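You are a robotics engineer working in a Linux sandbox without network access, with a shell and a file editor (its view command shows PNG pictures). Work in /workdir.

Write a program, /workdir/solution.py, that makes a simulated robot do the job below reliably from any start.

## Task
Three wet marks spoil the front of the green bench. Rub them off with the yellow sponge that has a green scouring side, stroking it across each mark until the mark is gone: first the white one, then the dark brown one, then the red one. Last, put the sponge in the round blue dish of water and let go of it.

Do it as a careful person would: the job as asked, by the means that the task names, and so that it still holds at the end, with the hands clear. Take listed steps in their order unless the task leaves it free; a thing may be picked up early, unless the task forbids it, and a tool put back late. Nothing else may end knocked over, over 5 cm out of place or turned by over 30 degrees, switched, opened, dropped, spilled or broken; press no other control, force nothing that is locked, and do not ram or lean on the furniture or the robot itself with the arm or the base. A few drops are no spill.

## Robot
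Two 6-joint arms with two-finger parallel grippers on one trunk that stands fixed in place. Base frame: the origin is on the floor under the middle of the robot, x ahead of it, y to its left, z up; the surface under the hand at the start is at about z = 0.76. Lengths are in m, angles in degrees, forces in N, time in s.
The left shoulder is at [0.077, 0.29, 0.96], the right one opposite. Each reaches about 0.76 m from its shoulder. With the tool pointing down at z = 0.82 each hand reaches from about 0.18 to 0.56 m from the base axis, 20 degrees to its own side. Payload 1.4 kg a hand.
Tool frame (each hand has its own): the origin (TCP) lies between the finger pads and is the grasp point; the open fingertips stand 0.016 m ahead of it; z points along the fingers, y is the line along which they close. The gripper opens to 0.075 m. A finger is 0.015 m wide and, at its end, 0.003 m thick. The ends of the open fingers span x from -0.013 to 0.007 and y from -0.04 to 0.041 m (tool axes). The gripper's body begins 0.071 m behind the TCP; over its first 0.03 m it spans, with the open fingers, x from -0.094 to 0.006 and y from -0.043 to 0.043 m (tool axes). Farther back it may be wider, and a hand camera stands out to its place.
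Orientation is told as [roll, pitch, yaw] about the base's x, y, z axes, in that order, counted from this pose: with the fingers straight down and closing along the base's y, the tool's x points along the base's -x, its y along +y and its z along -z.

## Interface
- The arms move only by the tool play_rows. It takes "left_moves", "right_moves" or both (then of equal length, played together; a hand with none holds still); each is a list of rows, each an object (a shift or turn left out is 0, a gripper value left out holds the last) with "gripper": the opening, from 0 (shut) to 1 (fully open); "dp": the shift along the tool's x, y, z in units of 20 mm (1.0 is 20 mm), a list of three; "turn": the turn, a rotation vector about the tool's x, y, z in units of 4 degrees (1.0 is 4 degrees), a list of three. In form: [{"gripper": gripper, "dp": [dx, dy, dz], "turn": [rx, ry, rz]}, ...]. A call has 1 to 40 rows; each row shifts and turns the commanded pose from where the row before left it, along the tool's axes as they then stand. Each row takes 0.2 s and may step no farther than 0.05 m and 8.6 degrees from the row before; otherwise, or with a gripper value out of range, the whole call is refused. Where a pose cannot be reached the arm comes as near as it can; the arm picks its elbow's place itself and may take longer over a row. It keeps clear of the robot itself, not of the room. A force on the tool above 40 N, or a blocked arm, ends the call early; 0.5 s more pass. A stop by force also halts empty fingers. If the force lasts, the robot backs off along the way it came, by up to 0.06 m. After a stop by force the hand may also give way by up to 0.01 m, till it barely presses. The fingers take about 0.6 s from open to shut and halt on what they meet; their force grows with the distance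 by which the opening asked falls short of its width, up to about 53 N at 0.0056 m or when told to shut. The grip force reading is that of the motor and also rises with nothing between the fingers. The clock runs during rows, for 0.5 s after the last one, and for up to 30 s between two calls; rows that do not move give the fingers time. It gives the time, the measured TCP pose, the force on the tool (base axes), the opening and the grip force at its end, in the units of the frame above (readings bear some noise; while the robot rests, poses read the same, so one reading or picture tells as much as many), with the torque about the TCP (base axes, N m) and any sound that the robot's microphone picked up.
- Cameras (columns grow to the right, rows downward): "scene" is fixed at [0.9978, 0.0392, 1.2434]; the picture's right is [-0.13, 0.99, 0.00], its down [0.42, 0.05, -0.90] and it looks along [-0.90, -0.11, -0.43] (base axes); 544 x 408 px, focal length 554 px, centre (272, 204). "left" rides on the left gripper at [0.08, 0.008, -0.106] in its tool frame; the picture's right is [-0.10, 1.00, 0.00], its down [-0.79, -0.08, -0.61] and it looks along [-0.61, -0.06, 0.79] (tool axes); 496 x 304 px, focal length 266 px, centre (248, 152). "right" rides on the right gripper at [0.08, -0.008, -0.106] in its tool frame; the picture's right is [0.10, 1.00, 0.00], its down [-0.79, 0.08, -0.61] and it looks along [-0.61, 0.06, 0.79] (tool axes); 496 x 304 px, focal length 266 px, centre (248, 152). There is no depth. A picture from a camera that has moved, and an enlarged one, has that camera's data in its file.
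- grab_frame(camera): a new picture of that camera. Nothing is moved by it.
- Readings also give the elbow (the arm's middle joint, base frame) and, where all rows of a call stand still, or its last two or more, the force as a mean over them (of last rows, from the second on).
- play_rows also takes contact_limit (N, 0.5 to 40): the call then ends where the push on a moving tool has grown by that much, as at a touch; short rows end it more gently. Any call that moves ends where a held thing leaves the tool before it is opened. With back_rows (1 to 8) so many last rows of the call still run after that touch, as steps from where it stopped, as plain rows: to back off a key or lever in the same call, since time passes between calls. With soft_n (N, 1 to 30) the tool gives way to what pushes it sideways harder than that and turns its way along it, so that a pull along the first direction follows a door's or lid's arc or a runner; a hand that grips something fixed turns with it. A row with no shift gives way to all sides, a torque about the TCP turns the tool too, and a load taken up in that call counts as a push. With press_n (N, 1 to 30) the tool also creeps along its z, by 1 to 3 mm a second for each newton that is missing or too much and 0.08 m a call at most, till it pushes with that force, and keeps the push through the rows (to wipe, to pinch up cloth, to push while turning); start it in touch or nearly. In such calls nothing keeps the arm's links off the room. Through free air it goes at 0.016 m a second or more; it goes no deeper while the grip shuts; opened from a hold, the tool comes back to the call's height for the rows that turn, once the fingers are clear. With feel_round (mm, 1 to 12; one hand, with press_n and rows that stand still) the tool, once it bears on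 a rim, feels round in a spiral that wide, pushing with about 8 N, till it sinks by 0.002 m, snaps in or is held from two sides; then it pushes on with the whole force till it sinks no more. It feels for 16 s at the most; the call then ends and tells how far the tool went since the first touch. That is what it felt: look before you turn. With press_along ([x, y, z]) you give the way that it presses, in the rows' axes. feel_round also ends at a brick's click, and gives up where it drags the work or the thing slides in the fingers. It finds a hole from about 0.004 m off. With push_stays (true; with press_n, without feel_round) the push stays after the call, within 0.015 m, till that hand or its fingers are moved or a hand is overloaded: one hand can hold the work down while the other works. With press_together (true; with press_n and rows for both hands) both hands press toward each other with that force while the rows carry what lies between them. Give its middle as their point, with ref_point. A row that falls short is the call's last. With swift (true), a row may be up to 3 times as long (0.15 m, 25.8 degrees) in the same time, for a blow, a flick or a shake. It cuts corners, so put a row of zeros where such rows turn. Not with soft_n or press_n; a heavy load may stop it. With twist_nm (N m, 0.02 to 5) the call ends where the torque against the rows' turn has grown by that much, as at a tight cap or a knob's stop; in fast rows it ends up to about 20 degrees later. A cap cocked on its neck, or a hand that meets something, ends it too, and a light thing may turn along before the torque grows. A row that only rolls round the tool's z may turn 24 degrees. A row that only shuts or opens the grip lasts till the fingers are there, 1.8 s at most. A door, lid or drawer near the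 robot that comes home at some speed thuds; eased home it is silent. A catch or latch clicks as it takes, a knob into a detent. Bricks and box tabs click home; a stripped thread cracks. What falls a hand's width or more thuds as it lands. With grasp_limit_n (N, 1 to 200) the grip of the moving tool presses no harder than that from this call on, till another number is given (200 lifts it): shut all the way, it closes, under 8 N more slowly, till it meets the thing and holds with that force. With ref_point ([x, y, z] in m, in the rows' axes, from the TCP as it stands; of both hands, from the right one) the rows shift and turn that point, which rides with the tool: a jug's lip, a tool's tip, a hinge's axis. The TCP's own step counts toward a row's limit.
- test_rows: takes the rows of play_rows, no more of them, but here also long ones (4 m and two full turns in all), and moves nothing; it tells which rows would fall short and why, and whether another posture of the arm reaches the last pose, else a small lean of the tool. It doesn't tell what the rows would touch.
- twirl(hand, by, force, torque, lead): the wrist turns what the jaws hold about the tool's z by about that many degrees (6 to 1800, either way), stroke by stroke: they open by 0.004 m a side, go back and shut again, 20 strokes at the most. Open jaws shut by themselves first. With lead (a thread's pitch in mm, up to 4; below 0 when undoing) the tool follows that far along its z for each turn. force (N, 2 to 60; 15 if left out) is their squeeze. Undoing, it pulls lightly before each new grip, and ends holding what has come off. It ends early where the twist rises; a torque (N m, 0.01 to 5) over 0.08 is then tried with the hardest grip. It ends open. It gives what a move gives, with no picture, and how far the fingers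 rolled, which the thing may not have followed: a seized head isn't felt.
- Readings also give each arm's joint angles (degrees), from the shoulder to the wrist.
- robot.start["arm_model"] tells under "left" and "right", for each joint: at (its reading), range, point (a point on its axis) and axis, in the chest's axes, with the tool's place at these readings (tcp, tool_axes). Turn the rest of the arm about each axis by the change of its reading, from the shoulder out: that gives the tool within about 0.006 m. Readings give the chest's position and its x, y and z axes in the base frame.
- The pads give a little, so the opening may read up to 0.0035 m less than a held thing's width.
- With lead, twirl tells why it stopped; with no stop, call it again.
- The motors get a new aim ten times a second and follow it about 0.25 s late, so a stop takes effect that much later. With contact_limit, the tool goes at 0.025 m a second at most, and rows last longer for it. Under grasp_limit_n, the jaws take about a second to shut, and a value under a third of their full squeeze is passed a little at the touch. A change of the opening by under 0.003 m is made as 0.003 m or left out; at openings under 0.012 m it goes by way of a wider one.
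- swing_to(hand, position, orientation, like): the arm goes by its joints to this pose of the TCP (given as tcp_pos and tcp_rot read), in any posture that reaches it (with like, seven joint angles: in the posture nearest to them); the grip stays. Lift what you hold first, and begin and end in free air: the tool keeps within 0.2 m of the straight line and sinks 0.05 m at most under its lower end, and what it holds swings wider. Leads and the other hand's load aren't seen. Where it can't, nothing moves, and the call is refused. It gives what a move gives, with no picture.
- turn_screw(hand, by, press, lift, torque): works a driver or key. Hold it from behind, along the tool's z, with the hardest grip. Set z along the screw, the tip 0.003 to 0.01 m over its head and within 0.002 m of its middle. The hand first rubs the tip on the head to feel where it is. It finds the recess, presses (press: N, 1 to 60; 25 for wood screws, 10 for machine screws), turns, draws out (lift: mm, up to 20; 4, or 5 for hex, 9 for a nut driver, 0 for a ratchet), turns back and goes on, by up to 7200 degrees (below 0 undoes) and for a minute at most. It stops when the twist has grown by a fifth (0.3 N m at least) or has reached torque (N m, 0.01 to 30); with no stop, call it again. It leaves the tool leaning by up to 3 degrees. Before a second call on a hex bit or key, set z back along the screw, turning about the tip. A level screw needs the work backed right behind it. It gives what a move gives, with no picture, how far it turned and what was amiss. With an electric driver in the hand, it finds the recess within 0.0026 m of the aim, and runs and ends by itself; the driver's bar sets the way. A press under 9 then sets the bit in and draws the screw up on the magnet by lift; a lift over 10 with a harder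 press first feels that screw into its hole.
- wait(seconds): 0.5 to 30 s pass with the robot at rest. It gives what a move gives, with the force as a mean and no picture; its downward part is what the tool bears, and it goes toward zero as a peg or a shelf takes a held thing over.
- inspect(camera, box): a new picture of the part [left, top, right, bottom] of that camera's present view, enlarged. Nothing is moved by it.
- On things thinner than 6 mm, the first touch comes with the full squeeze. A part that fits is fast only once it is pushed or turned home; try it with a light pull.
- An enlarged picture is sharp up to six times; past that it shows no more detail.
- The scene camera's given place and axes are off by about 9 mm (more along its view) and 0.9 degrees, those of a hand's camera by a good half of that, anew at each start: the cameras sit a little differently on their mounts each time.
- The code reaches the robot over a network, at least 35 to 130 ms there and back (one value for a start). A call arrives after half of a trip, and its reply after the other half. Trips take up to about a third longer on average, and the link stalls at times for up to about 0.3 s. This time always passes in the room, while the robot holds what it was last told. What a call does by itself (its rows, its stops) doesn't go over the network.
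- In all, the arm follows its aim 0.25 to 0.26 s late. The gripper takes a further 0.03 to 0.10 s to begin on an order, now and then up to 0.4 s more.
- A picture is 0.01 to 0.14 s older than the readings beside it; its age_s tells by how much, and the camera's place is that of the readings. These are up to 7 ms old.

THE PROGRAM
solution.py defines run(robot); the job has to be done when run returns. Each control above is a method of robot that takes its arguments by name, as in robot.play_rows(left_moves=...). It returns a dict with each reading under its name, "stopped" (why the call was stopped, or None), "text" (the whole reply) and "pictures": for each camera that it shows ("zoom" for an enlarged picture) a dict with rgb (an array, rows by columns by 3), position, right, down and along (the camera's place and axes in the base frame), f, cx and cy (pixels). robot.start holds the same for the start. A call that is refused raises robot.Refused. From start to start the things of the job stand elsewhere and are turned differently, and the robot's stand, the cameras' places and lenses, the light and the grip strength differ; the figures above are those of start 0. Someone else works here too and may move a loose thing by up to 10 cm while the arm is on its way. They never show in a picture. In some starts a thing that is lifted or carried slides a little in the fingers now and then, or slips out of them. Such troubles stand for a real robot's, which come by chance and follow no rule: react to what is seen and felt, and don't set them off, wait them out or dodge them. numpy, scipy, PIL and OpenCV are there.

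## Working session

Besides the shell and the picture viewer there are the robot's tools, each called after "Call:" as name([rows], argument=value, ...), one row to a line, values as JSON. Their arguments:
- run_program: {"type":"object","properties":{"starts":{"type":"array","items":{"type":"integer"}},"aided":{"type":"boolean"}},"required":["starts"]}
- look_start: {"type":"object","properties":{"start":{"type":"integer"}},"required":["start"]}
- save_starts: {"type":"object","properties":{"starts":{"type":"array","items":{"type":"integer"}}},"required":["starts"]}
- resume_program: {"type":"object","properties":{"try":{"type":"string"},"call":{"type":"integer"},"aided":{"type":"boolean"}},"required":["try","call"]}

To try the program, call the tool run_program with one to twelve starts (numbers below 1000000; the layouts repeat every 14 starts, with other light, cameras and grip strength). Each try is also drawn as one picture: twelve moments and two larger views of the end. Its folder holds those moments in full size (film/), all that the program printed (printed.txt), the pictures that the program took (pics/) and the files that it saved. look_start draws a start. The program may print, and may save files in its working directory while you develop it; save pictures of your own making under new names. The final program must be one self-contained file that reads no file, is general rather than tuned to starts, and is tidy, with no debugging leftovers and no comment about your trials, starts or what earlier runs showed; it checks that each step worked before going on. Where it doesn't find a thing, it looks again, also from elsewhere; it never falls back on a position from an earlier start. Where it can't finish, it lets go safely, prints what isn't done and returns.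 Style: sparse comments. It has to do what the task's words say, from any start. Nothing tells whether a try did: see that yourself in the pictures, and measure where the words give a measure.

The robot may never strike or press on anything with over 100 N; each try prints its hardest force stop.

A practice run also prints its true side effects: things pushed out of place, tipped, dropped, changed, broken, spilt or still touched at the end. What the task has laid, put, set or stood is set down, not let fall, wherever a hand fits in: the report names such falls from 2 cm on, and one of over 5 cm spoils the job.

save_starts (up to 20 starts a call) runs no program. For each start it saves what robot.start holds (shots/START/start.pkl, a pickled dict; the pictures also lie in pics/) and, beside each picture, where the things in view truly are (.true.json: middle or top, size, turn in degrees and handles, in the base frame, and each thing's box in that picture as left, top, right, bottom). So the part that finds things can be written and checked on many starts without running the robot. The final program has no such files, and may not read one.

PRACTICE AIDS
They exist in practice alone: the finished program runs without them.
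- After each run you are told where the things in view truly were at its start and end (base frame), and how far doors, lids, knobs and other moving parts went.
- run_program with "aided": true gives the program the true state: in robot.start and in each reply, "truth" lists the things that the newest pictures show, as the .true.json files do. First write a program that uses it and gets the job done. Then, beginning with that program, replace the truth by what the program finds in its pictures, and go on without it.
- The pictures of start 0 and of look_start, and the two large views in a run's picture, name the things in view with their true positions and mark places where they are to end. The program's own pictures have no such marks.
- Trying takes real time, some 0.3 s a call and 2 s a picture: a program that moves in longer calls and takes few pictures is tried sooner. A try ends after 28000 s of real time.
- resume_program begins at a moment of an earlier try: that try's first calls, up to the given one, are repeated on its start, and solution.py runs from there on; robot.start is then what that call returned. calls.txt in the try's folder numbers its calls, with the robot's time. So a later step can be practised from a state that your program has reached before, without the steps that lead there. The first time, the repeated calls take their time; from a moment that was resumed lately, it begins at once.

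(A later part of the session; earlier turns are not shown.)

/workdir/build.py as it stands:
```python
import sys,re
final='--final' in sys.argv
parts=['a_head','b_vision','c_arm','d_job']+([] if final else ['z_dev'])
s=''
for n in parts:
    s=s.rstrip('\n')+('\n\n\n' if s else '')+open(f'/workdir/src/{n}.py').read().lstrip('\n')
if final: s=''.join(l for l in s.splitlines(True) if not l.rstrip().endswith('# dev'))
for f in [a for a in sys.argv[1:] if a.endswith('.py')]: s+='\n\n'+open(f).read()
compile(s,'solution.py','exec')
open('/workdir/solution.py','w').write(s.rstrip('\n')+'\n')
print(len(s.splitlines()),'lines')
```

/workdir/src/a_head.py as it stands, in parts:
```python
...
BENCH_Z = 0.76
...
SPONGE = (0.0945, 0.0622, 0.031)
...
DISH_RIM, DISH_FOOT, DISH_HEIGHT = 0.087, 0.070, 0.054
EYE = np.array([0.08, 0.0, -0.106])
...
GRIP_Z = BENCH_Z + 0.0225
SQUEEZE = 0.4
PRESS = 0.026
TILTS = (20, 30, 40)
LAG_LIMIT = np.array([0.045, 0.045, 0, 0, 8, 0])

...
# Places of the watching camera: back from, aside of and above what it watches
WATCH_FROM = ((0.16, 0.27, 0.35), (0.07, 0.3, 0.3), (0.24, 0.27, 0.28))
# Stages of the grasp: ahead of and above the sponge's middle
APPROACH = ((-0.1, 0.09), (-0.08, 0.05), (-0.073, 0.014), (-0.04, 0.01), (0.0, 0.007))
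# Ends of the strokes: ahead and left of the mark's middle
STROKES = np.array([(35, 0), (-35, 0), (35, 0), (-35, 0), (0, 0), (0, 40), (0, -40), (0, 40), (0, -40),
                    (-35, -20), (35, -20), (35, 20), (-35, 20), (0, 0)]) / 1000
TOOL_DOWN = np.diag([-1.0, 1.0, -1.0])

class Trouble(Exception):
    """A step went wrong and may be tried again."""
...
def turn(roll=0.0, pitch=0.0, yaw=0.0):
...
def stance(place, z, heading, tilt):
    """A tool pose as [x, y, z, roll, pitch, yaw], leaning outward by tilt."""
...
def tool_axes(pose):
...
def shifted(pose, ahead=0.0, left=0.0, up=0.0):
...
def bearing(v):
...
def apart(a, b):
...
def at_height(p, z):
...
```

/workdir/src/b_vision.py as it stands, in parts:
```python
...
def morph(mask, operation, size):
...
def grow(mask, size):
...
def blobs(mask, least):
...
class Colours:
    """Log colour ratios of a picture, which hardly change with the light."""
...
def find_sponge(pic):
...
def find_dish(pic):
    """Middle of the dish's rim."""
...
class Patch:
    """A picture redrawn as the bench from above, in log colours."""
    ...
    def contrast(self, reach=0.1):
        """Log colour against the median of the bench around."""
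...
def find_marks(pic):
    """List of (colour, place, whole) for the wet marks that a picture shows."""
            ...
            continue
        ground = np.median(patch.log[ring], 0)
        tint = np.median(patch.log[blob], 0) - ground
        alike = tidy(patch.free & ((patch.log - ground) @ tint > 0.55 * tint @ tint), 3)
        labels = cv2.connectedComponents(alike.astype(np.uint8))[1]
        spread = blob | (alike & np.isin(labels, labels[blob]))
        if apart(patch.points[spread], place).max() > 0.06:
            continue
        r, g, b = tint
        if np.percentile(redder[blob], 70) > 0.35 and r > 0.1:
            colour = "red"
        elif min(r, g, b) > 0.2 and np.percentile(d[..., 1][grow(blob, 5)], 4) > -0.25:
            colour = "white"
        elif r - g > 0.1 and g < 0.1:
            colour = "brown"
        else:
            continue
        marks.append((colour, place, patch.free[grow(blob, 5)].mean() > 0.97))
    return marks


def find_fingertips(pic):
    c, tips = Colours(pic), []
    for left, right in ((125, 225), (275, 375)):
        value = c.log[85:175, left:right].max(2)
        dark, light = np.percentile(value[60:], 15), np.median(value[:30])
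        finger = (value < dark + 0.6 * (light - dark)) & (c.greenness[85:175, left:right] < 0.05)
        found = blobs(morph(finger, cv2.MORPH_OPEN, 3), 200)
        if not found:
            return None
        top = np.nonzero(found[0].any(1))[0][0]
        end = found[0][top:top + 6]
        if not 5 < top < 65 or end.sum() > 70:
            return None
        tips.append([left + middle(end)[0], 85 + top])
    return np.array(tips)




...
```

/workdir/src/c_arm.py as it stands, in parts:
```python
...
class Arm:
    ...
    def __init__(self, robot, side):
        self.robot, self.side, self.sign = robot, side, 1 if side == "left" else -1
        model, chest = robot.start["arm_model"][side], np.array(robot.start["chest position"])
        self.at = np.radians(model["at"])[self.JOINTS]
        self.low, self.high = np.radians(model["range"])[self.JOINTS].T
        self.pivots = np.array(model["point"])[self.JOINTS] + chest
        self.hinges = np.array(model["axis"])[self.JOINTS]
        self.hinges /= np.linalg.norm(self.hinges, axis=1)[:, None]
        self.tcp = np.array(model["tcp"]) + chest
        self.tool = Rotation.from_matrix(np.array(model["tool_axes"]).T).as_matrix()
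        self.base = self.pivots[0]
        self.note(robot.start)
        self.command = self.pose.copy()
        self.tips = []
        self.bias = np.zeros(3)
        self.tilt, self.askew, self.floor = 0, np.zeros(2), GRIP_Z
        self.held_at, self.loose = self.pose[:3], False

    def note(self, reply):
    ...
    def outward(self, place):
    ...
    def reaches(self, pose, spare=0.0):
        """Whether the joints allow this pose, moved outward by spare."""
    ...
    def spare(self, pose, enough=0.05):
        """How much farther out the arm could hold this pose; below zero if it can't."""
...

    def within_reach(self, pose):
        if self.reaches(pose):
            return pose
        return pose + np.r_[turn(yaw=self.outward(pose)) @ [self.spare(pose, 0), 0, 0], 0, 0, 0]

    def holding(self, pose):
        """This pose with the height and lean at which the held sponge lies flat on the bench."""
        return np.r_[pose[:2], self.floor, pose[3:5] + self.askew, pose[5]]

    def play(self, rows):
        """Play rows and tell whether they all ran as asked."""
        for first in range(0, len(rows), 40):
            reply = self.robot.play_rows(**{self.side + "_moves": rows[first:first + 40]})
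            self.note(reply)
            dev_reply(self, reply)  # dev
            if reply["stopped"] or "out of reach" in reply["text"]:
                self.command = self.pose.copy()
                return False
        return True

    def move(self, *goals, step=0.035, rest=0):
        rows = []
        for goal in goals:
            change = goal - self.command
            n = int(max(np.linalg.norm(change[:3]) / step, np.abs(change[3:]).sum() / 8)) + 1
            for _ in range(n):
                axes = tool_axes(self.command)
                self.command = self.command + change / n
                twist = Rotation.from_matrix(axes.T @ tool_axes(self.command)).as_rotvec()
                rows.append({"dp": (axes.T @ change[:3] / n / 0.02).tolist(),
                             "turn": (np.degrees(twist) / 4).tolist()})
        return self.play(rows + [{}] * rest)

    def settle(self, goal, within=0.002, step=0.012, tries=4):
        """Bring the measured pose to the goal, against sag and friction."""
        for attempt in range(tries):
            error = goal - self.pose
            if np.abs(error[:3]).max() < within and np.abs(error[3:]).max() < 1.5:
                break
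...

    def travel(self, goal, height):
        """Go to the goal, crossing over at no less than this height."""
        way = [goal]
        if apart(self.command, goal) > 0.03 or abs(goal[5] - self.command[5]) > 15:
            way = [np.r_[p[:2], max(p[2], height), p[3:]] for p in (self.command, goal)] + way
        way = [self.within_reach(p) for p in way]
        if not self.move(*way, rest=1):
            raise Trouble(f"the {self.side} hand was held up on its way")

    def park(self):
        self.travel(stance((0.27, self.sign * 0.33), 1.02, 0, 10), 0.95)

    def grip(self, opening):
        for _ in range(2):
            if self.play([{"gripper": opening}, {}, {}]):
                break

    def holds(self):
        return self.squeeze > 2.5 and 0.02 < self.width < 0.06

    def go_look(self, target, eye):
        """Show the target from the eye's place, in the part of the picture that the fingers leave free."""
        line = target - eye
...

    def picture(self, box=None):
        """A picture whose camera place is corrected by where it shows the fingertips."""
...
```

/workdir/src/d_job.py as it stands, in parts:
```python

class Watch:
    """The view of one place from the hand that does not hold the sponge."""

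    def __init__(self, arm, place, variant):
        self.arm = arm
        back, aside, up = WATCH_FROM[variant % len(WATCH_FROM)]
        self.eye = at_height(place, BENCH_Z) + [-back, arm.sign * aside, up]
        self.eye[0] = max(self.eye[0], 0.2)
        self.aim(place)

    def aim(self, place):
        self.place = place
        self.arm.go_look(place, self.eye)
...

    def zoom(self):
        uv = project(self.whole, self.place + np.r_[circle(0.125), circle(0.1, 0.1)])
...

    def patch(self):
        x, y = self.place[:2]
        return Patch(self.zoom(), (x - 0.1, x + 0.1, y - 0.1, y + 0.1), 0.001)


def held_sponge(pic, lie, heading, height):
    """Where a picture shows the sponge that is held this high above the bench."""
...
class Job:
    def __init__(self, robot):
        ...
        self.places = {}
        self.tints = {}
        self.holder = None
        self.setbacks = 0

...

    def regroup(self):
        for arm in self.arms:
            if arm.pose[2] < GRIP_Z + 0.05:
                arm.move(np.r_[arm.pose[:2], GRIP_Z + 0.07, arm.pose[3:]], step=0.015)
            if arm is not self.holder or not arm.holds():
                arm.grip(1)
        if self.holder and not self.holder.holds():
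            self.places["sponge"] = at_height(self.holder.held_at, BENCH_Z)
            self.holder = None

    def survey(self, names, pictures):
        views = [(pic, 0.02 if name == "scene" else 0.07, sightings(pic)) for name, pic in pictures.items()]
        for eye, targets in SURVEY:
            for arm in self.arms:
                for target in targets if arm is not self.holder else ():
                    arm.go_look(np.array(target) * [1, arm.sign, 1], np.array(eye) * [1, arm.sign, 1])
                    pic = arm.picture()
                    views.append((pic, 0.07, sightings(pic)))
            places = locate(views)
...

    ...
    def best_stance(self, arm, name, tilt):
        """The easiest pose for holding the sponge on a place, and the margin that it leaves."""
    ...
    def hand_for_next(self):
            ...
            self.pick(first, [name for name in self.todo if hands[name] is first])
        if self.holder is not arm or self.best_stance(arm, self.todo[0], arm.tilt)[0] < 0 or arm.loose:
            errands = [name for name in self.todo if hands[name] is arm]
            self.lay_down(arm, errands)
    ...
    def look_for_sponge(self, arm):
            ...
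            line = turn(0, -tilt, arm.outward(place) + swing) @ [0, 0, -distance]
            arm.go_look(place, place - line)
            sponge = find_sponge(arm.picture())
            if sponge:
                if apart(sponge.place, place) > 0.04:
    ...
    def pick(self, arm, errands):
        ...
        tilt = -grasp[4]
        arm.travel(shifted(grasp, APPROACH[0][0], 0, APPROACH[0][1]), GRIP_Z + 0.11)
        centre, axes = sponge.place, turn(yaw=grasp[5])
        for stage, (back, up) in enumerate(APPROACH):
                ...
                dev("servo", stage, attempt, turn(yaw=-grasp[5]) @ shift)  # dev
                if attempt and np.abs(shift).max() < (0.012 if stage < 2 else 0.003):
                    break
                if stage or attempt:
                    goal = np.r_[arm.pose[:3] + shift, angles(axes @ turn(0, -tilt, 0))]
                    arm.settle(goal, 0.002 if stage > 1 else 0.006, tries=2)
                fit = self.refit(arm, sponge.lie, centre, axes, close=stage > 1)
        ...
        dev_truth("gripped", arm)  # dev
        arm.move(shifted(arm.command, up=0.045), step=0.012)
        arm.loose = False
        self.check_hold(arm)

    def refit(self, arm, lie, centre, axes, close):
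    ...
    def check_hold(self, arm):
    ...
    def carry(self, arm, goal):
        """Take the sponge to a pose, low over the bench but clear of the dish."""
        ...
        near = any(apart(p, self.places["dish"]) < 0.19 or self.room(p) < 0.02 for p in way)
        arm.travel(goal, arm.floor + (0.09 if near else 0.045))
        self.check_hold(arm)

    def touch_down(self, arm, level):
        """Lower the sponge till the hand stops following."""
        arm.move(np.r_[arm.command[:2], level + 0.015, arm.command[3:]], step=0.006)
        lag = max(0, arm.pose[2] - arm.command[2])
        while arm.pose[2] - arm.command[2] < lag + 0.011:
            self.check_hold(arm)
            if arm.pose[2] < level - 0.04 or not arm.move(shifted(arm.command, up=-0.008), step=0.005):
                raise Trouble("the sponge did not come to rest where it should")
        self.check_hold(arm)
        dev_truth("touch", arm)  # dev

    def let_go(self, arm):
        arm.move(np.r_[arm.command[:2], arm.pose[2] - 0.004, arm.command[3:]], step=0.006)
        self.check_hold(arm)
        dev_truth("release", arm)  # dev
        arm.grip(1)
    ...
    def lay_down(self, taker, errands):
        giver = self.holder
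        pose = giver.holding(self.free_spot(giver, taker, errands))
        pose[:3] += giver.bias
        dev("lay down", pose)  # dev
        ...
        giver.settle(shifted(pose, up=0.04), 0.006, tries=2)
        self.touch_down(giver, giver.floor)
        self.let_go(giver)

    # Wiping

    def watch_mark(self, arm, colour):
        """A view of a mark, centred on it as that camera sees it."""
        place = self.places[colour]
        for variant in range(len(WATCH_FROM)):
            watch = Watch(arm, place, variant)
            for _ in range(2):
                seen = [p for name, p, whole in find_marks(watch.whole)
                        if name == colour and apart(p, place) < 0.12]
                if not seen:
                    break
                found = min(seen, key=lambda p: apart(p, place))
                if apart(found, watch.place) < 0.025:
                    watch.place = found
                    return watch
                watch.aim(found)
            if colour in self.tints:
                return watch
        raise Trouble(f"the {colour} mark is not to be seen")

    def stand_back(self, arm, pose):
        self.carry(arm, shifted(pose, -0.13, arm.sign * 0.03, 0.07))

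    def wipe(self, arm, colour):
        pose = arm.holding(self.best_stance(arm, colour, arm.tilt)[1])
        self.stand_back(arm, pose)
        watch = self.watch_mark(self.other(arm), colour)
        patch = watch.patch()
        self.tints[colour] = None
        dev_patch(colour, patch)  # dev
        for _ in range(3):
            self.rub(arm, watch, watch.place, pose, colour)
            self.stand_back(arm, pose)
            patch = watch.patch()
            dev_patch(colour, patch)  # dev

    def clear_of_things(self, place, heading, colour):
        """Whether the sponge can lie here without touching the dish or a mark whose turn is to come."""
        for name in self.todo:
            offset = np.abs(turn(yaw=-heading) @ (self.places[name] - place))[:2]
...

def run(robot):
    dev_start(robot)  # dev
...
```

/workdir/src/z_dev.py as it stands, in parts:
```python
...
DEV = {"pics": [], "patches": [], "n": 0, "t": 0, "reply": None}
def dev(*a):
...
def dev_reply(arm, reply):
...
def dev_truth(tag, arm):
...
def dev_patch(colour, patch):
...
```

View /workdir/dev/t.png

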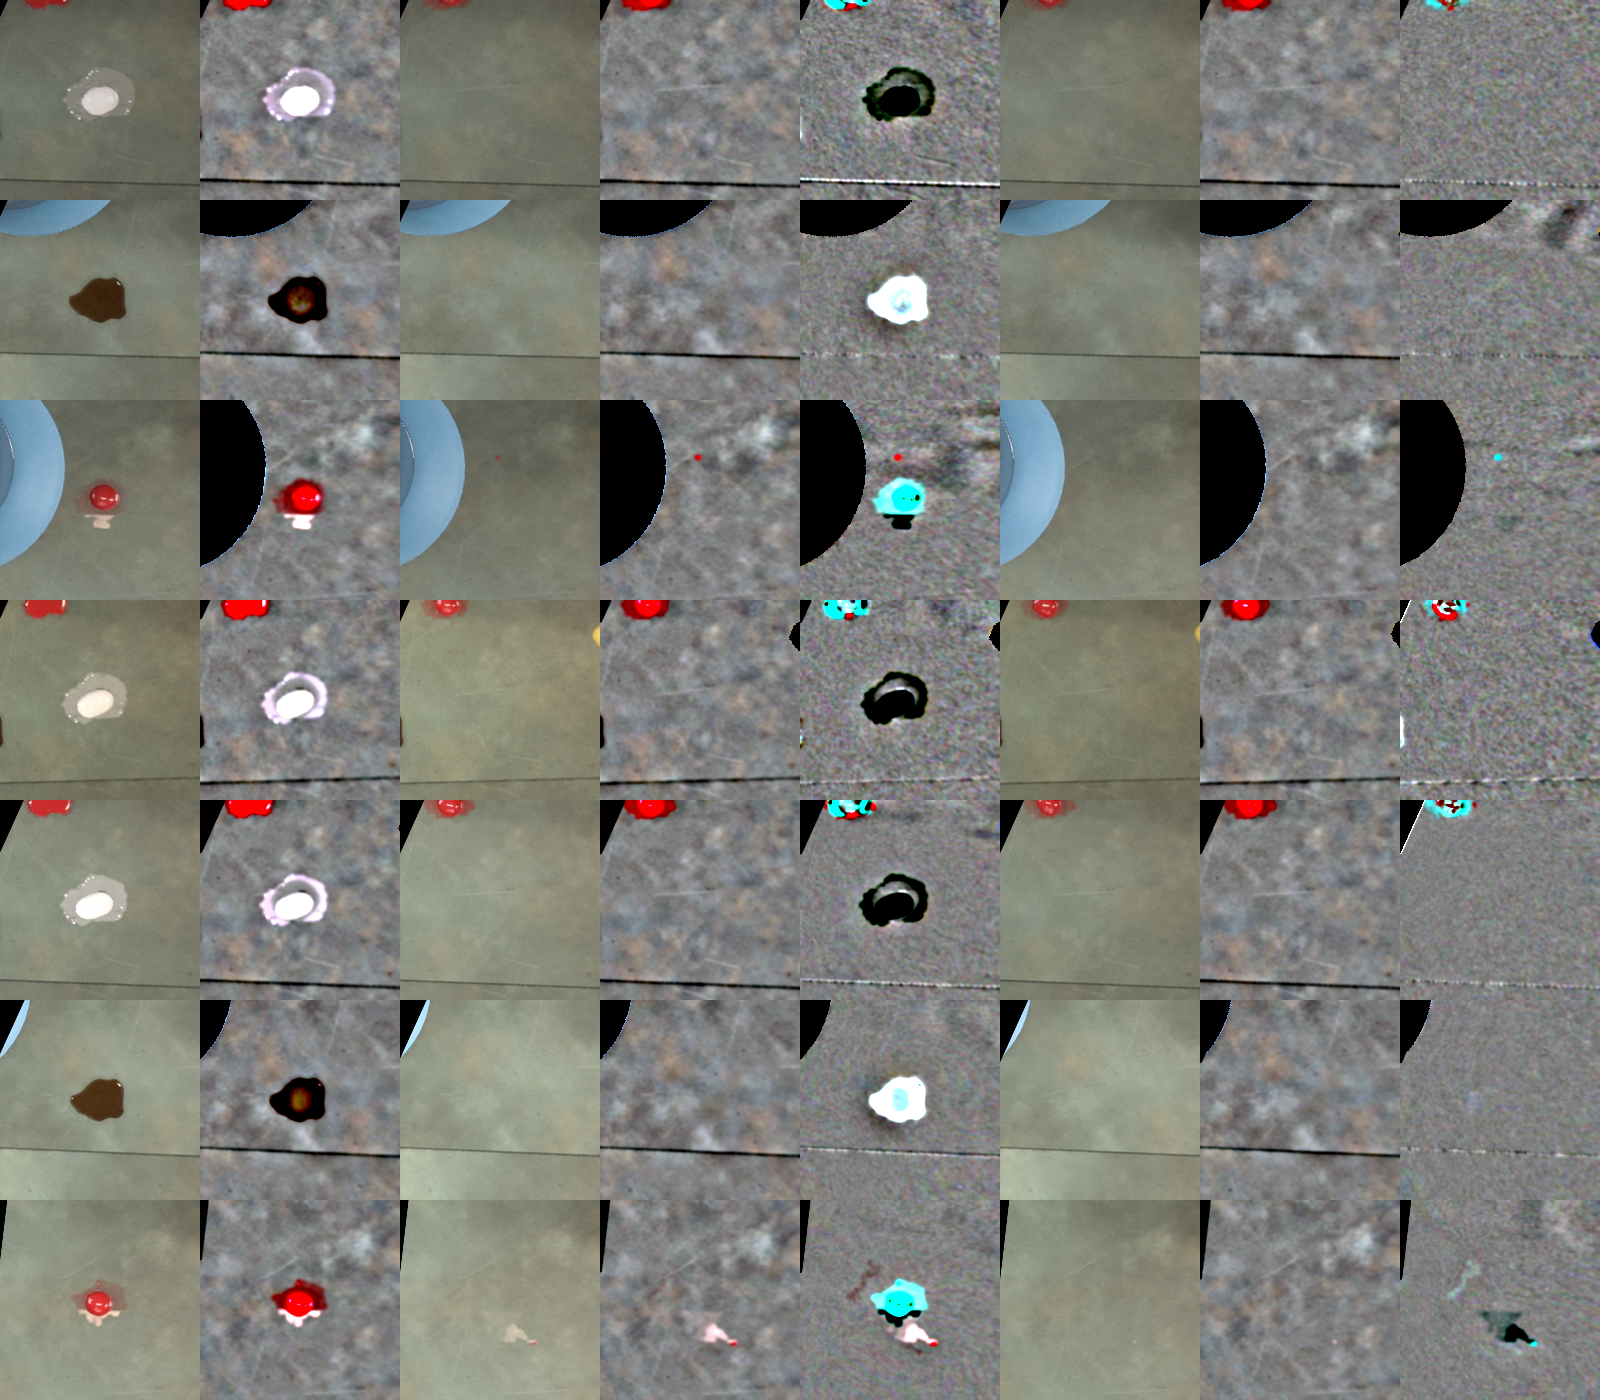

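```bash
cd /workdir && python - <<'E'
import re
def sub(path, old, new):
    s=open(path).read()
    assert s.count(old)==1, (path, s.count(old), old)
    open(path,'w').write(s.replace(old,new))
def between(path, a, b, new):
    s=open(path).read()
    i=s.index(a); j=s.index(b,i) if b else len(s)
    open(path,'w').write(s[:i]+new+s[j:])
A,B,C,D=['src/'+n+'.py' for n in ('a_head','b_vision','c_arm','d_job')]
sub(A,'PRESS = 0.026','PRESS = 0.011')
sub(A,'LAG_LIMIT = np.array([0.045, 0.045, 0, 0, 8, 0])','LAG_LIMIT = 0.025')
between(A,'STROKES = ','\n\n# Balls' if False else 'UNUSED' if False else 'TOOL_DOWN' if False else None,'') if False else None
s=open(A).read()
i=s.index('STROKES = '); j=s.index('/ 1000',i)+6
s=s[:i]+'STROKES = np.array([(30, 0), (-30, 0), (30, 0), (-30, 0), (0, 0), (0, 35), (0, -35), (0, 20), (0, 0)]) / 1000'+s[j:]
s=s.replace('WATCH_FROM = ((0.16, 0.27, 0.35), (0.07, 0.3, 0.3), (0.24, 0.27, 0.28))','WATCH_FROM = ((0.16, 0.27, 0.35), (0.08, 0.3, 0.33), (0.0, 0.31, 0.33), (0.26, 0.25, 0.3))')
open(A,'w').write(s)

sub(B,'''        r, g, b = tint
        if np.percentile(redder[blob], 70) > 0.35 and r > 0.1:
''','''        r, g, b = tint
        reddest = np.median(patch.log[blob & (redder >= np.percentile(redder[blob], 75))], 0) - ground
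        if reddest[0] - reddest[1] > 0.35 and reddest[0] > 0.05:
''')
sub(B,'''def find_fingertips(pic):''','''def stands_out(contrast, limit):
    d = cv2.GaussianBlur(contrast, (0, 0), 1.0)
    return (np.abs(d.mean(2)) > limit) | (np.abs(d[..., 0] - d[..., 1]) > 0.6 * limit)


class Stain:
    """Follows what is left of a mark through patches that were all taken from one view."""

    def __init__(self, patch, place, others, untouched):
        distance = apart(patch.points, place)
        self.first = self.now = patch.contrast(0.06)
        self.unknown = distance < (0.045 if untouched else 0.065)
        fixtures = grow(stands_out(self.first, 0.16) & ~self.unknown, 7)
        self.zone = (distance < 0.095) & ~fixtures & ~grow(~patch.free, 7)
        for other in others:
            self.zone &= apart(patch.points, other) > 0.045

    def remains(self, patch, rubbed):
        """Where to rub next, or None once nothing shows and rubbing has stopped making a change."""
        before, self.now = self.now, patch.contrast(0.06)
        zone = self.zone & ~grow(~patch.free, 7)
        if zone[self.unknown].sum() < 0.6 * self.zone[self.unknown].sum():
            raise Trouble("the mark is hidden")
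        changed = zone & morph(stands_out(self.now - before, 0.06), cv2.MORPH_OPEN, 2)
        new = stands_out(self.now - self.first, 0.1) & stands_out(self.now, 0.07)
        left = zone & np.where(self.unknown, stands_out(self.now, 0.14), new)
        self.blot = (zone & morph(stands_out(self.now, 0.2), cv2.MORPH_OPEN, 5)).sum() > 40
        if not self.blot:
            self.zone &= ~grow(left & ~grow(changed, 7) & (apart(patch.points, rubbed) < 0.05), 3)
        spots = blobs(left & self.zone, 4)
        dev("remains", [(s.sum(), patch.points[s].mean(0)[:2] - rubbed[:2]) for s in spots[:4]], changed.sum(), self.blot)  # dev
        if not spots:
            spots = blobs(changed, 40)
        return patch.points[spots[0]].mean(0) if spots else None


def find_fingertips(pic):''')

between(C,'    def within_reach','    def holding','''    def within_reach(self, pose):
        """This pose, drawn in as far as the arm needs."""
        if self.reaches(pose, 0.008):
            return pose
        inward = self.spare(pose, 0.008) - 0.008
        nearer = pose + np.r_[turn(yaw=self.outward(pose)) @ [inward, 0, 0], 0, 0, 0]
        return nearer if self.reaches(nearer) else pose

''')
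between(C,'    def play(self, rows)','    def settle','''    def play(self, rows):
        """Play rows; gives the reason if they did not all run as asked."""
        reply = self.robot.play_rows(**{self.side + "_moves": rows})
        self.note(reply)
        dev_reply(self, reply)  # dev
        return reply["stopped"] or ("out of reach" if "out of reach" in reply["text"] else None)

    def move(self, goal, step=0.035, rest=0):
        """Move the commanded pose straight to the goal and tell whether it got there."""
        for _ in range(3):
            change, lag, rows = goal - self.command, self.pose - self.command, []
            n = min(38, int(max(np.linalg.norm(change[:3]) / step, np.abs(change[3:]).sum() / 8)) + 1)
            for k in range(n):
                axes, following = (tool_axes(self.command + change * j / n) for j in (k, k + 1))
                twist = Rotation.from_matrix(axes.T @ following).as_rotvec()
                rows.append({"dp": (axes.T @ change[:3] / n / 0.02).tolist(),
                             "turn": (np.degrees(twist) / 4).tolist()})
            reason = self.play(rows + [{}] * rest)
            if reason is None:
                self.command = goal.copy()
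                return True
            self.command = self.pose - lag if reason == "out of reach" else self.pose.copy()
            # The soft sponge can set off the loss alarm while it is still held
            if "left the tool" not in reason or not self.holds():
                break
        return False

''')
between(C,'    def travel','    def holds','''    def travel(self, goal, height):
        """Go to the goal, crossing over at no less than this height."""
        way = [goal]
        if apart(self.command, goal) > 0.03 or abs(goal[5] - self.command[5]) > 15:
            way = [np.r_[p[:2], height, p[3:]] for p in (self.command, goal) if p[2] < height - 0.01] + way
        arrived = all(self.move(self.within_reach(p), rest=p is goal) for p in way)
        if np.abs(self.pose - self.command)[:3].max() > 0.025:
            self.command = self.pose.copy()
        return arrived

    def park(self):
        place = stance((0.24, self.sign * 0.38), 1.03, self.sign * 15, 10)
        if np.abs(place - self.command).max() > 1e-6:
            self.travel(place, 0.92)

    def grip(self, opening):
        for _ in range(2):
            if not self.play([{"gripper": opening}, {}, {}]):
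                break
            self.command = self.pose.copy()

''')
between(C,'    def go_look','    def picture','''    def viewpoint(self, target, eye):
        """The pose that shows the target from the eye's place, clear of the fingers."""
        line = target - eye
        tilt = np.degrees(np.arctan2(np.hypot(*line[:2]), -line[2])) - 20
        pose = stance(eye, eye[2], bearing(line), tilt)
        pose[:3] -= tool_axes(pose) @ EYE
        return pose

    def look(self, target, eye):
        self.travel(self.viewpoint(target, eye), 0.92)
        return self.picture()

    def sponge_in_view(self):
        colours = Colours(self.picture())
        return morph(colours.yellow | colours.green, cv2.MORPH_OPEN, 5)[:200, 100:400]

''')
sub(C,'''        self.held_at, self.loose = self.pose[:3], False
''','''        self.held_at, self.held_view = self.pose[:3], None
''')

between(D,'class Watch:','    def zoom','''class Watch:
    """The view of one place from the hand that does not hold the sponge."""

    def __init__(self, arm, place, eye):
        self.arm, self.eye = arm, eye
        self.aim(place)

    def aim(self, place):
        self.place = at_height(place, BENCH_Z)
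        self.whole = self.arm.look(self.place, self.eye)

''')
between(D,'    def regroup','    def survey','''    def regroup(self):
        holder = self.holder
        if holder and not holder.holds():
            self.places["sponge"], self.holder = at_height(holder.held_at, BENCH_Z), None
        for arm in self.arms:
            if arm is not self.holder and arm.width < 0.07:
                arm.grip(1)
            if arm.pose[2] < GRIP_Z + 0.06:
                arm.move(np.r_[arm.pose[:2], GRIP_Z + 0.08, arm.pose[3:]], step=0.015)
        if holder:
            self.other(holder).park()

''')
sub(D,'''                    arm.go_look(np.array(target) * [1, arm.sign, 1], np.array(eye) * [1, arm.sign, 1])
                    pic = arm.picture()
''','''                    pic = arm.look(*np.array([target, eye]) * [1, arm.sign, 1])
''')
sub(D,'''        self.tints = {}
''','''        self.touched = set()
''')
sub(D,'''        if self.holder is not arm or self.best_stance(arm, self.todo[0], arm.tilt)[0] < 0 or arm.loose:
''','''        if self.holder is not arm or self.best_stance(arm, self.todo[0], arm.tilt)[0] < 0 or self.slid(arm):
''')
sub(D,'''            arm.go_look(place, place - line)
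            sponge = find_sponge(arm.picture())
''','''            sponge = find_sponge(arm.look(place, place - line))
''')
sub(D,'''        arm.travel(shifted(grasp, APPROACH[0][0], 0, APPROACH[0][1]), GRIP_Z + 0.11)
''','''        if not arm.travel(shifted(grasp, APPROACH[0][0], 0, APPROACH[0][1]), GRIP_Z + 0.1):
            raise Trouble("the way to the sponge is blocked")
''')
sub(D,'''                if attempt and np.abs(shift).max() < (0.012 if stage < 2 else 0.003):
                    break
''','''                within = [0.007, 0.003, 0.004] if stage > 1 else 0.012
                if attempt and np.all(np.abs(turn(yaw=-grasp[5]) @ shift) < within):
                    break
''')
sub(D,'''arm.settle(goal, 0.002 if stage > 1 else 0.006, tries=2)''','''arm.settle(goal, 0.003 if stage > 1 else 0.008, tries=2)''')
sub(D,'''        arm.move(shifted(arm.command, up=0.045), step=0.012)
        arm.loose = False
        self.check_hold(arm)
''','''        arm.held_view = arm.sponge_in_view()
        arm.move(shifted(arm.command, up=0.045), step=0.012)
        self.check_hold(arm)

    def slid(self, arm):
        """Whether the sponge no longer sits in the fingers as it was taken."""
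        now = arm.sponge_in_view()
        overlap = (now & arm.held_view).sum() / max(1, (now | arm.held_view).sum())
        dev("overlap", round(overlap, 2), arm.squeeze, arm.width)  # dev
        return overlap < 0.5 or arm.squeeze < 5
''')
sub(D,'''        arm.travel(goal, arm.floor + (0.09 if near else 0.045))
        self.check_hold(arm)
''','''        arrived = arm.travel(goal, arm.floor + (0.085 if near else 0.045))
        self.check_hold(arm)
        if not arrived:
            raise Trouble("the way is blocked")
''')
between(D,'    def touch_down','    def let_go','''    def touch_down(self, arm, level):
        """Lower the sponge till the hand stops following."""
        arm.move(np.r_[arm.command[:2], arm.command[2] + level + 0.016 - arm.pose[2], arm.command[3:]], 0.006)
        lag = arm.pose[2] - arm.command[2]
        while arm.pose[2] - arm.command[2] < lag + PRESS - 0.003:
            self.check_hold(arm)
            lag = min(lag, arm.pose[2] - arm.command[2])
            if arm.pose[2] < level - 0.04 or not arm.move(shifted(arm.command, up=-0.009), 0.005):
                raise Trouble("the sponge did not come to rest where it should")
            dev("lowering", arm.pose[2], arm.pose[2] - arm.command[2], lag, DEV["reply"][arm.side + "_force"])  # dev
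        self.check_hold(arm)
        dev_truth("touch", arm)  # dev
        return lag

''')
sub(D,'''    def let_go(self, arm):
        arm.move(np.r_[arm.command[:2], arm.pose[2] - 0.004, arm.command[3:]], step=0.006)
''','''    def set_down(self, arm, level):
        lag = self.touch_down(arm, level)
        arm.move(np.r_[arm.command[:2], arm.pose[2] - lag, arm.command[3:]], step=0.006)
''')
sub(D,'''        giver = self.holder
        pose = giver''','''        giver = self.holder
        self.other(giver).park()
        pose = giver''')
sub(D,'''        self.touch_down(giver, giver.floor)
        self.let_go(giver)
''','''        self.set_down(giver, giver.floor)
''')
between(D,'    # Wiping','def run(robot)','''    # Wiping

    def watches(self, arm, place):
        """One view of a place after the other, from wherever the hand can get to."""
        eyes = [at_height(place, BENCH_Z) + [-back, arm.sign * aside, up] for back, aside, up in WATCH_FROM]
        eyes = [eye for eye in eyes if arm.spare(arm.viewpoint(place, eye), 0.03) > 0.02
                and arm.reaches(arm.viewpoint(place, eye), -0.03)] or eyes
        for eye in np.roll(eyes, -(self.setbacks // 3), axis=0):
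            yield Watch(arm, place, eye)

    def watch_mark(self, arm, colour):
        """A view of a mark, centred on it as that camera sees it."""
        place = self.places[colour]
        for watch in self.watches(arm, place):
            for _ in range(3):
                seen = [p for name, p, _ in find_marks(watch.whole) if name == colour and apart(p, place) < 0.12]
                if not seen:
                    break
                found = min(seen, key=lambda p: apart(p, place))
                if apart(found, watch.place) < 0.035:
                    watch.place = found
                    return watch, True
                watch.aim(found)
            if colour in self.touched:
                return watch, False
        raise Trouble(f"the {colour} mark is not to be seen")

    def stand_back(self, arm, pose):
        self.carry(arm, shifted(pose, -0.045, arm.sign * 0.065, 0.08))

    def wipe(self, arm, colour):
        pose = arm.holding(self.best_stance(arm, colour, arm.tilt)[1])
        self.stand_back(arm, pose)
        watch, found = self.watch_mark(self.other(arm), colour)
        target = watch.place
        others = [self.places[name] - self.places[colour] + target for name in self.todo[1:-1]]
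        stain = Stain(watch.patch(), target, others, colour not in self.touched)
        for _ in range(7):
            self.rub(arm, watch, target, pose, colour)
            self.stand_back(arm, pose)
            target = stain.remains(watch.patch(), target)
            if target is None:
                return
            for share in np.arange(min(1, 0.05 / max(apart(target, watch.place), 1e-3)), 0, -0.1):
                offset = share * (target - watch.place)
                if self.clear_of_things(self.places[colour] + offset, pose[5]):
                    break
            target = watch.place + offset
        if stain.blot:
            raise Trouble(f"the {colour} mark has not come off")

    def clear_of_things(self, place, heading):
        """Whether the sponge can lie here without touching the dish or a mark whose turn is to come."""
        for name in self.todo[1:]:
            offset = np.abs(turn(yaw=-heading) @ (self.places[name] - place))[:2]
            gap = np.linalg.norm(np.maximum(offset - np.array(SPONGE[:2]) / 2, 0))
            if gap < (DISH_RIM + 0.015 if name == "dish" else 0.045):
                return False
        return True

    def rub(self, arm, watch, target, pose, colour):
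        """Set the sponge on a place of the watched view and stroke it to and fro there."""
        offset = np.r_[(target - watch.place)[:2], 0, 0, 0, 0]
        hover = shifted(pose, up=0.04) + offset
        self.carry(arm, hover)
        seen = held_sponge(watch.zoom(), self.lie, pose[5], arm.pose[2] - arm.floor)
        if seen is not None and 0.008 < apart(seen, target) < 0.09:
            arm.move(arm.within_reach(arm.command + np.r_[(target - seen)[:2], 0, 0, 0, 0]), step=0.015)
        self.touched.add(colour)
        lag = self.touch_down(arm, arm.floor)
        arm.floor = arm.pose[2]
        seen = held_sponge(watch.zoom(), self.lie, pose[5], 0)
        if seen is None or apart(seen, target) > 0.06:
            raise Trouble("the sponge is not on the mark")
        dev("rub offset", target - seen)  # dev
        centre = np.r_[(arm.pose[:3] + target - seen)[:2], arm.floor - lag - PRESS, pose[3:]]
        pose[:3] = at_height(centre - offset, arm.floor)
        arm.bias = at_height(pose[:3] - self.places[colour], 0)
        self.stroke(arm, centre, self.places[colour] + offset[:3])
        arm.move(np.r_[arm.pose[:2], arm.floor + 0.04, pose[3:]], step=0.012)
        self.check_hold(arm)

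    def stroke(self, arm, centre, place):
        """Stroke about a pose, leading each way by as much as friction held the hand back before."""
        leads, last = np.zeros((4, 6)), np.zeros(2)
        for end in STROKES:
            for share in (1, 0.8, 0.6, 0.4, 0.2, 0):
                goal = shifted(centre, *(share * end))
                if self.clear_of_things(place + (goal - centre)[:3], centre[5]):
                    break
            lead, last = leads[round(bearing(end - last) / 90) % 4], end
            command = arm.within_reach(goal + lead + [0, 0, 0, 0, 2, 0])
            ran = arm.move(command, step=0.015)
            self.check_hold(arm)
            dev("stroke", end, share, turn(yaw=-centre[5]) @ (arm.pose - goal)[:3], arm.pose[3:] - goal[3:], arm.squeeze, DEV["reply"][arm.side + "_force"], ran)  # dev
            if ran:
                lead[:2] = (0.8 * (command - arm.pose)[:2]).clip(-LAG_LIMIT, LAG_LIMIT)
            else:
                centre[2] += 0.003

    # Putting the sponge away

    def watch_dish(self, arm):
        for watch in self.watches(arm, self.places["dish"]):
            for _ in range(3):
                found = find_dish(watch.whole)
                if found is None:
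                    break
                if apart(found, watch.place) < 0.04:
                    watch.place = at_height(found, BENCH_Z)
                    return watch, found
                watch.aim(found)
        self.survey(("dish",), self.robot.grab_frame(camera="scene")["pictures"])
        raise Trouble("the dish was not where it was last seen")

    def stow(self, arm):
        self.other(arm).park()
        pose = arm.holding(self.best_stance(arm, "dish", arm.tilt)[1])
        hover = shifted(pose, up=0.085)
        self.carry(arm, hover)
        watch, dish = self.watch_dish(self.other(arm))
        for _ in range(5):
            arm.settle(hover, 0.004, tries=2)
            self.check_hold(arm)
            pic = watch.zoom()
            again = find_dish(pic)
            dish = dish if again is None else again
            seen = held_sponge(pic, self.lie, pose[5], arm.pose[2] - arm.floor)
            dev("stow", dish, again, seen)  # dev
            dev_truth("hover", arm)  # dev
            if seen is None:
                raise Trouble("the sponge is not over the dish")
            if apart(seen, dish) < 0.006:
                break
            hover[:2] = (arm.pose[:3] + dish - seen)[:2]
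        self.set_down(arm, arm.floor + 0.007)
        watch.zoom()  # dev
        arm.move(arm.within_reach(shifted(arm.command, -0.06, arm.sign * 0.08, 0.04)))
        watch.zoom()  # dev


''')
sub(D,'''        return Patch(self.zoom(), (x - 0.1, x + 0.1, y - 0.1, y + 0.1), 0.001)
''','''        patch = Patch(self.zoom(), (x - 0.1, x + 0.1, y - 0.1, y + 0.1), 0.001)
        dev_patch("", patch)  # dev
        return patch
''')
E
python build.py && python -c "import solution" && python dev/tv.py | sed -E 's/s(flip|edge)?[0-9]+\/-?[0-9]+ //g; s/d[0-9]+ //g' | cut -c1-200 | head -8; nproc
```

```text
1147 lines
0 S:b?52,-5 r38,2 w48,7 | R:b54,-5 r41,2 w?63,-46 w?50,9 | L:r39,-0 w50,4 | l:b?53,-6 r39,1 w?50,5 | l:b53,-7 r40,1 w?50,5 | r:b55,-5 r41,2 w52,8 | r:b54,-4 r40,3 w51,9
1 S:r38,4 w48,9 | R:b57,-0 b?27,-33 r?43,7 w?68,-45 | L:b?60,-2 r44,4 w54,9 | l:b61,-4 r45,3 w56,9 w?79,-21 | l:b62,-7 r45,1 w56,7 | r:r44,5 w55,11 w?71,-46 | r:b59,1 r45,8 w56,14
2 S:b59,2 r45,-2 w49,8 | R:b?56,5 r42,1 w?44,12 | L:b56,4 r?41,0 w46,10 | l:b56,4 r42,1 w46,11 | l:b57,4 r42,1 w46,11 | r:b?56,5 r42,0 w45,11 | r:b56,6 r42,1 w45,11
3 S:b56,3 r43,9 w53,14 | R:b?56,4 r42,13 w?52,19 | L:b?53,2 r40,9 w?49,15
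4 S:b65,-8 r52,-1 w62,4 | R:b62,-8 | L:b66,-3 r53,2 | l:b65,-5 b38,-33 r51,1 w61,7 | l:b64,-6 r51,0 w60,6 | r:b61,-8 r49,-2 w?74,-48 w?58,4 | r:b62,-8 r50,-1 w59,4
5 S:w?53,10 | R:b56,-4 r?44,4 | L:b59,2 r46,7 w?55,11 | l:b57,1 r44,7 w54,12 | l:b57,0 r44,6 w53,12 | r:b?57,-5 r45,3 w?54,8 w?66,-46 | r:b57,-4 r44,4 w54,8
6 S:b59,-1 r47,5 w56,10 | R:b56,-2 r?44,4 w?66,-44 w?54,7 | L:b54,1 r42,7 w52,12
7 S:r?44,4 w54,9 | R:b57,-2 r?45,4 | L:b?57,-3 r?43,5 w?55,8 | l:r46,2 w?57,6 | l:b61,-7 b79,14 r47,2 w58,6 | r:r45,6 w55,12 w?66,-44 | r:b57,-1 r44,6 w55,12
2
```

Call:
run_program(starts=[0,1,2,4,5,8], aided=true)

```text
start 0: the program ran to its end; ended at 496 s after 512 calls; force stops 0; side effects: none; picture: runs/010_start0/film.png
truly, at the start (base frame, m): sponge middle [0.444, 0.137, 0.776]; blue water dish middle [0.368, -0.168, 0.787], turned 0.0 degrees; steel strip middle [0.636, 0.246, 0.761], turned 57.0 degrees; steel strip middle [0.645, 0.284, 0.761], turned 49.0 degrees; steel strip middle [0.659, 0.249, 0.761], turned 64.0 degrees
truly, at the end (base frame, m): sponge middle [0.376, -0.158, 0.78]; blue water dish middle [0.371, -0.172, 0.787], turned 0.0 degrees
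done: white
done: brown
the red mark has not come off; trying again
done: red
done: dish

start 1: the program ran to its end; ended at 281 s after 269 calls; force stops 0; side effects: none; picture: runs/010_start1/film.png
truly, at the start (base frame, m): sponge middle [0.448, 0.219, 0.776]; blue water dish middle [0.351, -0.161, 0.787], turned 25.0 degrees
truly, at the end (base frame, m): sponge middle [0.364, -0.141, 0.78]; blue water dish middle [0.356, -0.155, 0.787], turned 24.0 degrees
done: white
done: brown
done: red
done: dish

start 2: the program ran to its end; ended at 48 s after 42 calls; force stops 0; side effects: none; picture: runs/010_start2/film.png
truly, at the start (base frame, m): sponge middle [0.342, 0.136, 0.776]; blue water dish middle [0.585, -0.218, 0.787], turned 24.0 degrees; steel strip middle [0.418, 0.341, 0.761], turned 102.0 degrees; steel strip middle [0.396, 0.374, 0.761], turned 94.0 degrees; steel strip middle [0.431, 0.36, 0.761], turned 109.0 degrees; steel strip middle [0.38, 0.398, 0.761], turned 81.0 degrees; steel strip middle [0.451, 0.386, 0.761], turned 115.0 degrees; steel strip middle [0.523, 0.391, 0.761], turned 37.0 degrees; steel strip middle [0.434, 0.471, 0.761], turned 56.0 degrees
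truly, at the end (base frame, m): sponge middle [0.342, 0.136, 0.776]; blue water dish middle [0.585, -0.218, 0.787], turned 24.0 degrees; steel strip middle [0.38, 0.398, 0.761], turned 81.0 degrees; steel strip middle [0.418, 0.341, 0.761], turned 102.0 degrees; steel strip middle [0.396, 0.374, 0.761], turned 94.0 degrees; steel strip middle [0.431, 0.36, 0.761], turned 109.0 degrees; steel strip middle [0.451, 0.386, 0.761], turned 115.0 degrees; steel strip middle [0.434, 0.471, 0.761], turned 56.0 degrees; steel strip middle [0.485, 0.473, 0.761], turned 40.0 degrees; perforated coating rack middle [0.079, 0.693, 1.189], turned -43.0 degrees; steel strip middle [0.502, 0.452, 0.761], turned 39.0 degrees; steel strip middle [0.523, 0.391, 0.761], turned 37.0 degrees; steel strip middle [0.536, 0.429, 0.761], turned 23.0 degrees; steel strip middle [0.481, 0.593, 0.776], turned 52.0 degrees; steel strip middle [0.541, 0.455, 0.761], turned 27.0 degrees; steel strip middle [0.538, 0.514, 0.761], turned -3.0 degrees
the sponge lay badly for taking; trying again
the sponge lay badly for taking; trying again
the sponge lay badly for taking; trying again
the sponge lay badly for taking; trying again
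the sponge lay badly for taking; trying again
the sponge lay badly for taking; trying again
the sponge lay badly for taking; trying again
the sponge lay badly for taking; trying again
the sponge lay badly for taking; trying again
the sponge lay badly for taking; trying again
the sponge lay badly for taking; trying again
the sponge lay badly for taking; trying again
the sponge lay badly for taking; trying again
the sponge lay badly for taking; trying again
the sponge lay badly for taking; trying again
stopped: the sponge lay badly for taking; not done: white, brown, red, dish

start 4: the program ran to its end; ended at 508 s after 457 calls; force stops 0; side effects: none; picture: runs/010_start4/film.png
truly, at the start (base frame, m): sponge middle [0.566, 0.155, 0.776]; blue water dish middle [0.496, -0.307, 0.787], turned 79.0 degrees
truly, at the end (base frame, m): sponge middle [0.504, -0.304, 0.78]; blue water dish middle [0.503, -0.306, 0.787], turned 80.0 degrees
done: white
done: brown
done: red
done: dish

start 5: the program ran to its end; ended at 320 s after 300 calls; force stops 0; side effects: sponge was dropped, not set down; sponge was let fall 17 cm into its place; picture: runs/010_start5/film.png
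truly, at the start (base frame, m): sponge middle [0.511, 0.193, 0.776]; blue water dish middle [0.465, -0.211, 0.787], turned 89.0 degrees
truly, at the end (base frame, m): sponge middle [0.333, 0.186, 0.776]; blue water dish middle [0.465, -0.211, 0.787], turned 89.0 degrees; steel strip middle [0.686, 0.296, 0.761], turned 57.0 degrees
done: white
done: brown
done: red
the sponge lay badly for taking; trying again
the sponge lay badly for taking; trying again
the sponge lay badly for taking; trying again
the sponge lay badly for taking; trying again
the sponge lay badly for taking; trying again
the sponge lay badly for taking; trying again
the sponge lay badly for taking; trying again
the sponge lay badly for taking; trying again
the sponge lay badly for taking; trying again
the sponge lay badly for taking; trying again
the sponge lay badly for taking; trying again
the sponge lay badly for taking; trying again
the sponge lay badly for taking; trying again
the sponge lay badly for taking; trying again
the sponge lay badly for taking; trying again
stopped: the sponge lay badly for taking; not done: dish

start 8: the program ran to its end; ended at 414 s after 382 calls; force stops 0; side effects: none; picture: runs/010_start8/film.png
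truly, at the start (base frame, m): sponge middle [0.56, 0.167, 0.776]; blue water dish middle [0.501, -0.302, 0.787], turned 63.0 degrees
truly, at the end (base frame, m): sponge middle [0.511, -0.303, 0.78]; blue water dish middle [0.507, -0.302, 0.787], turned 63.0 degrees
done: white
done: brown
done: red
done: dish
```

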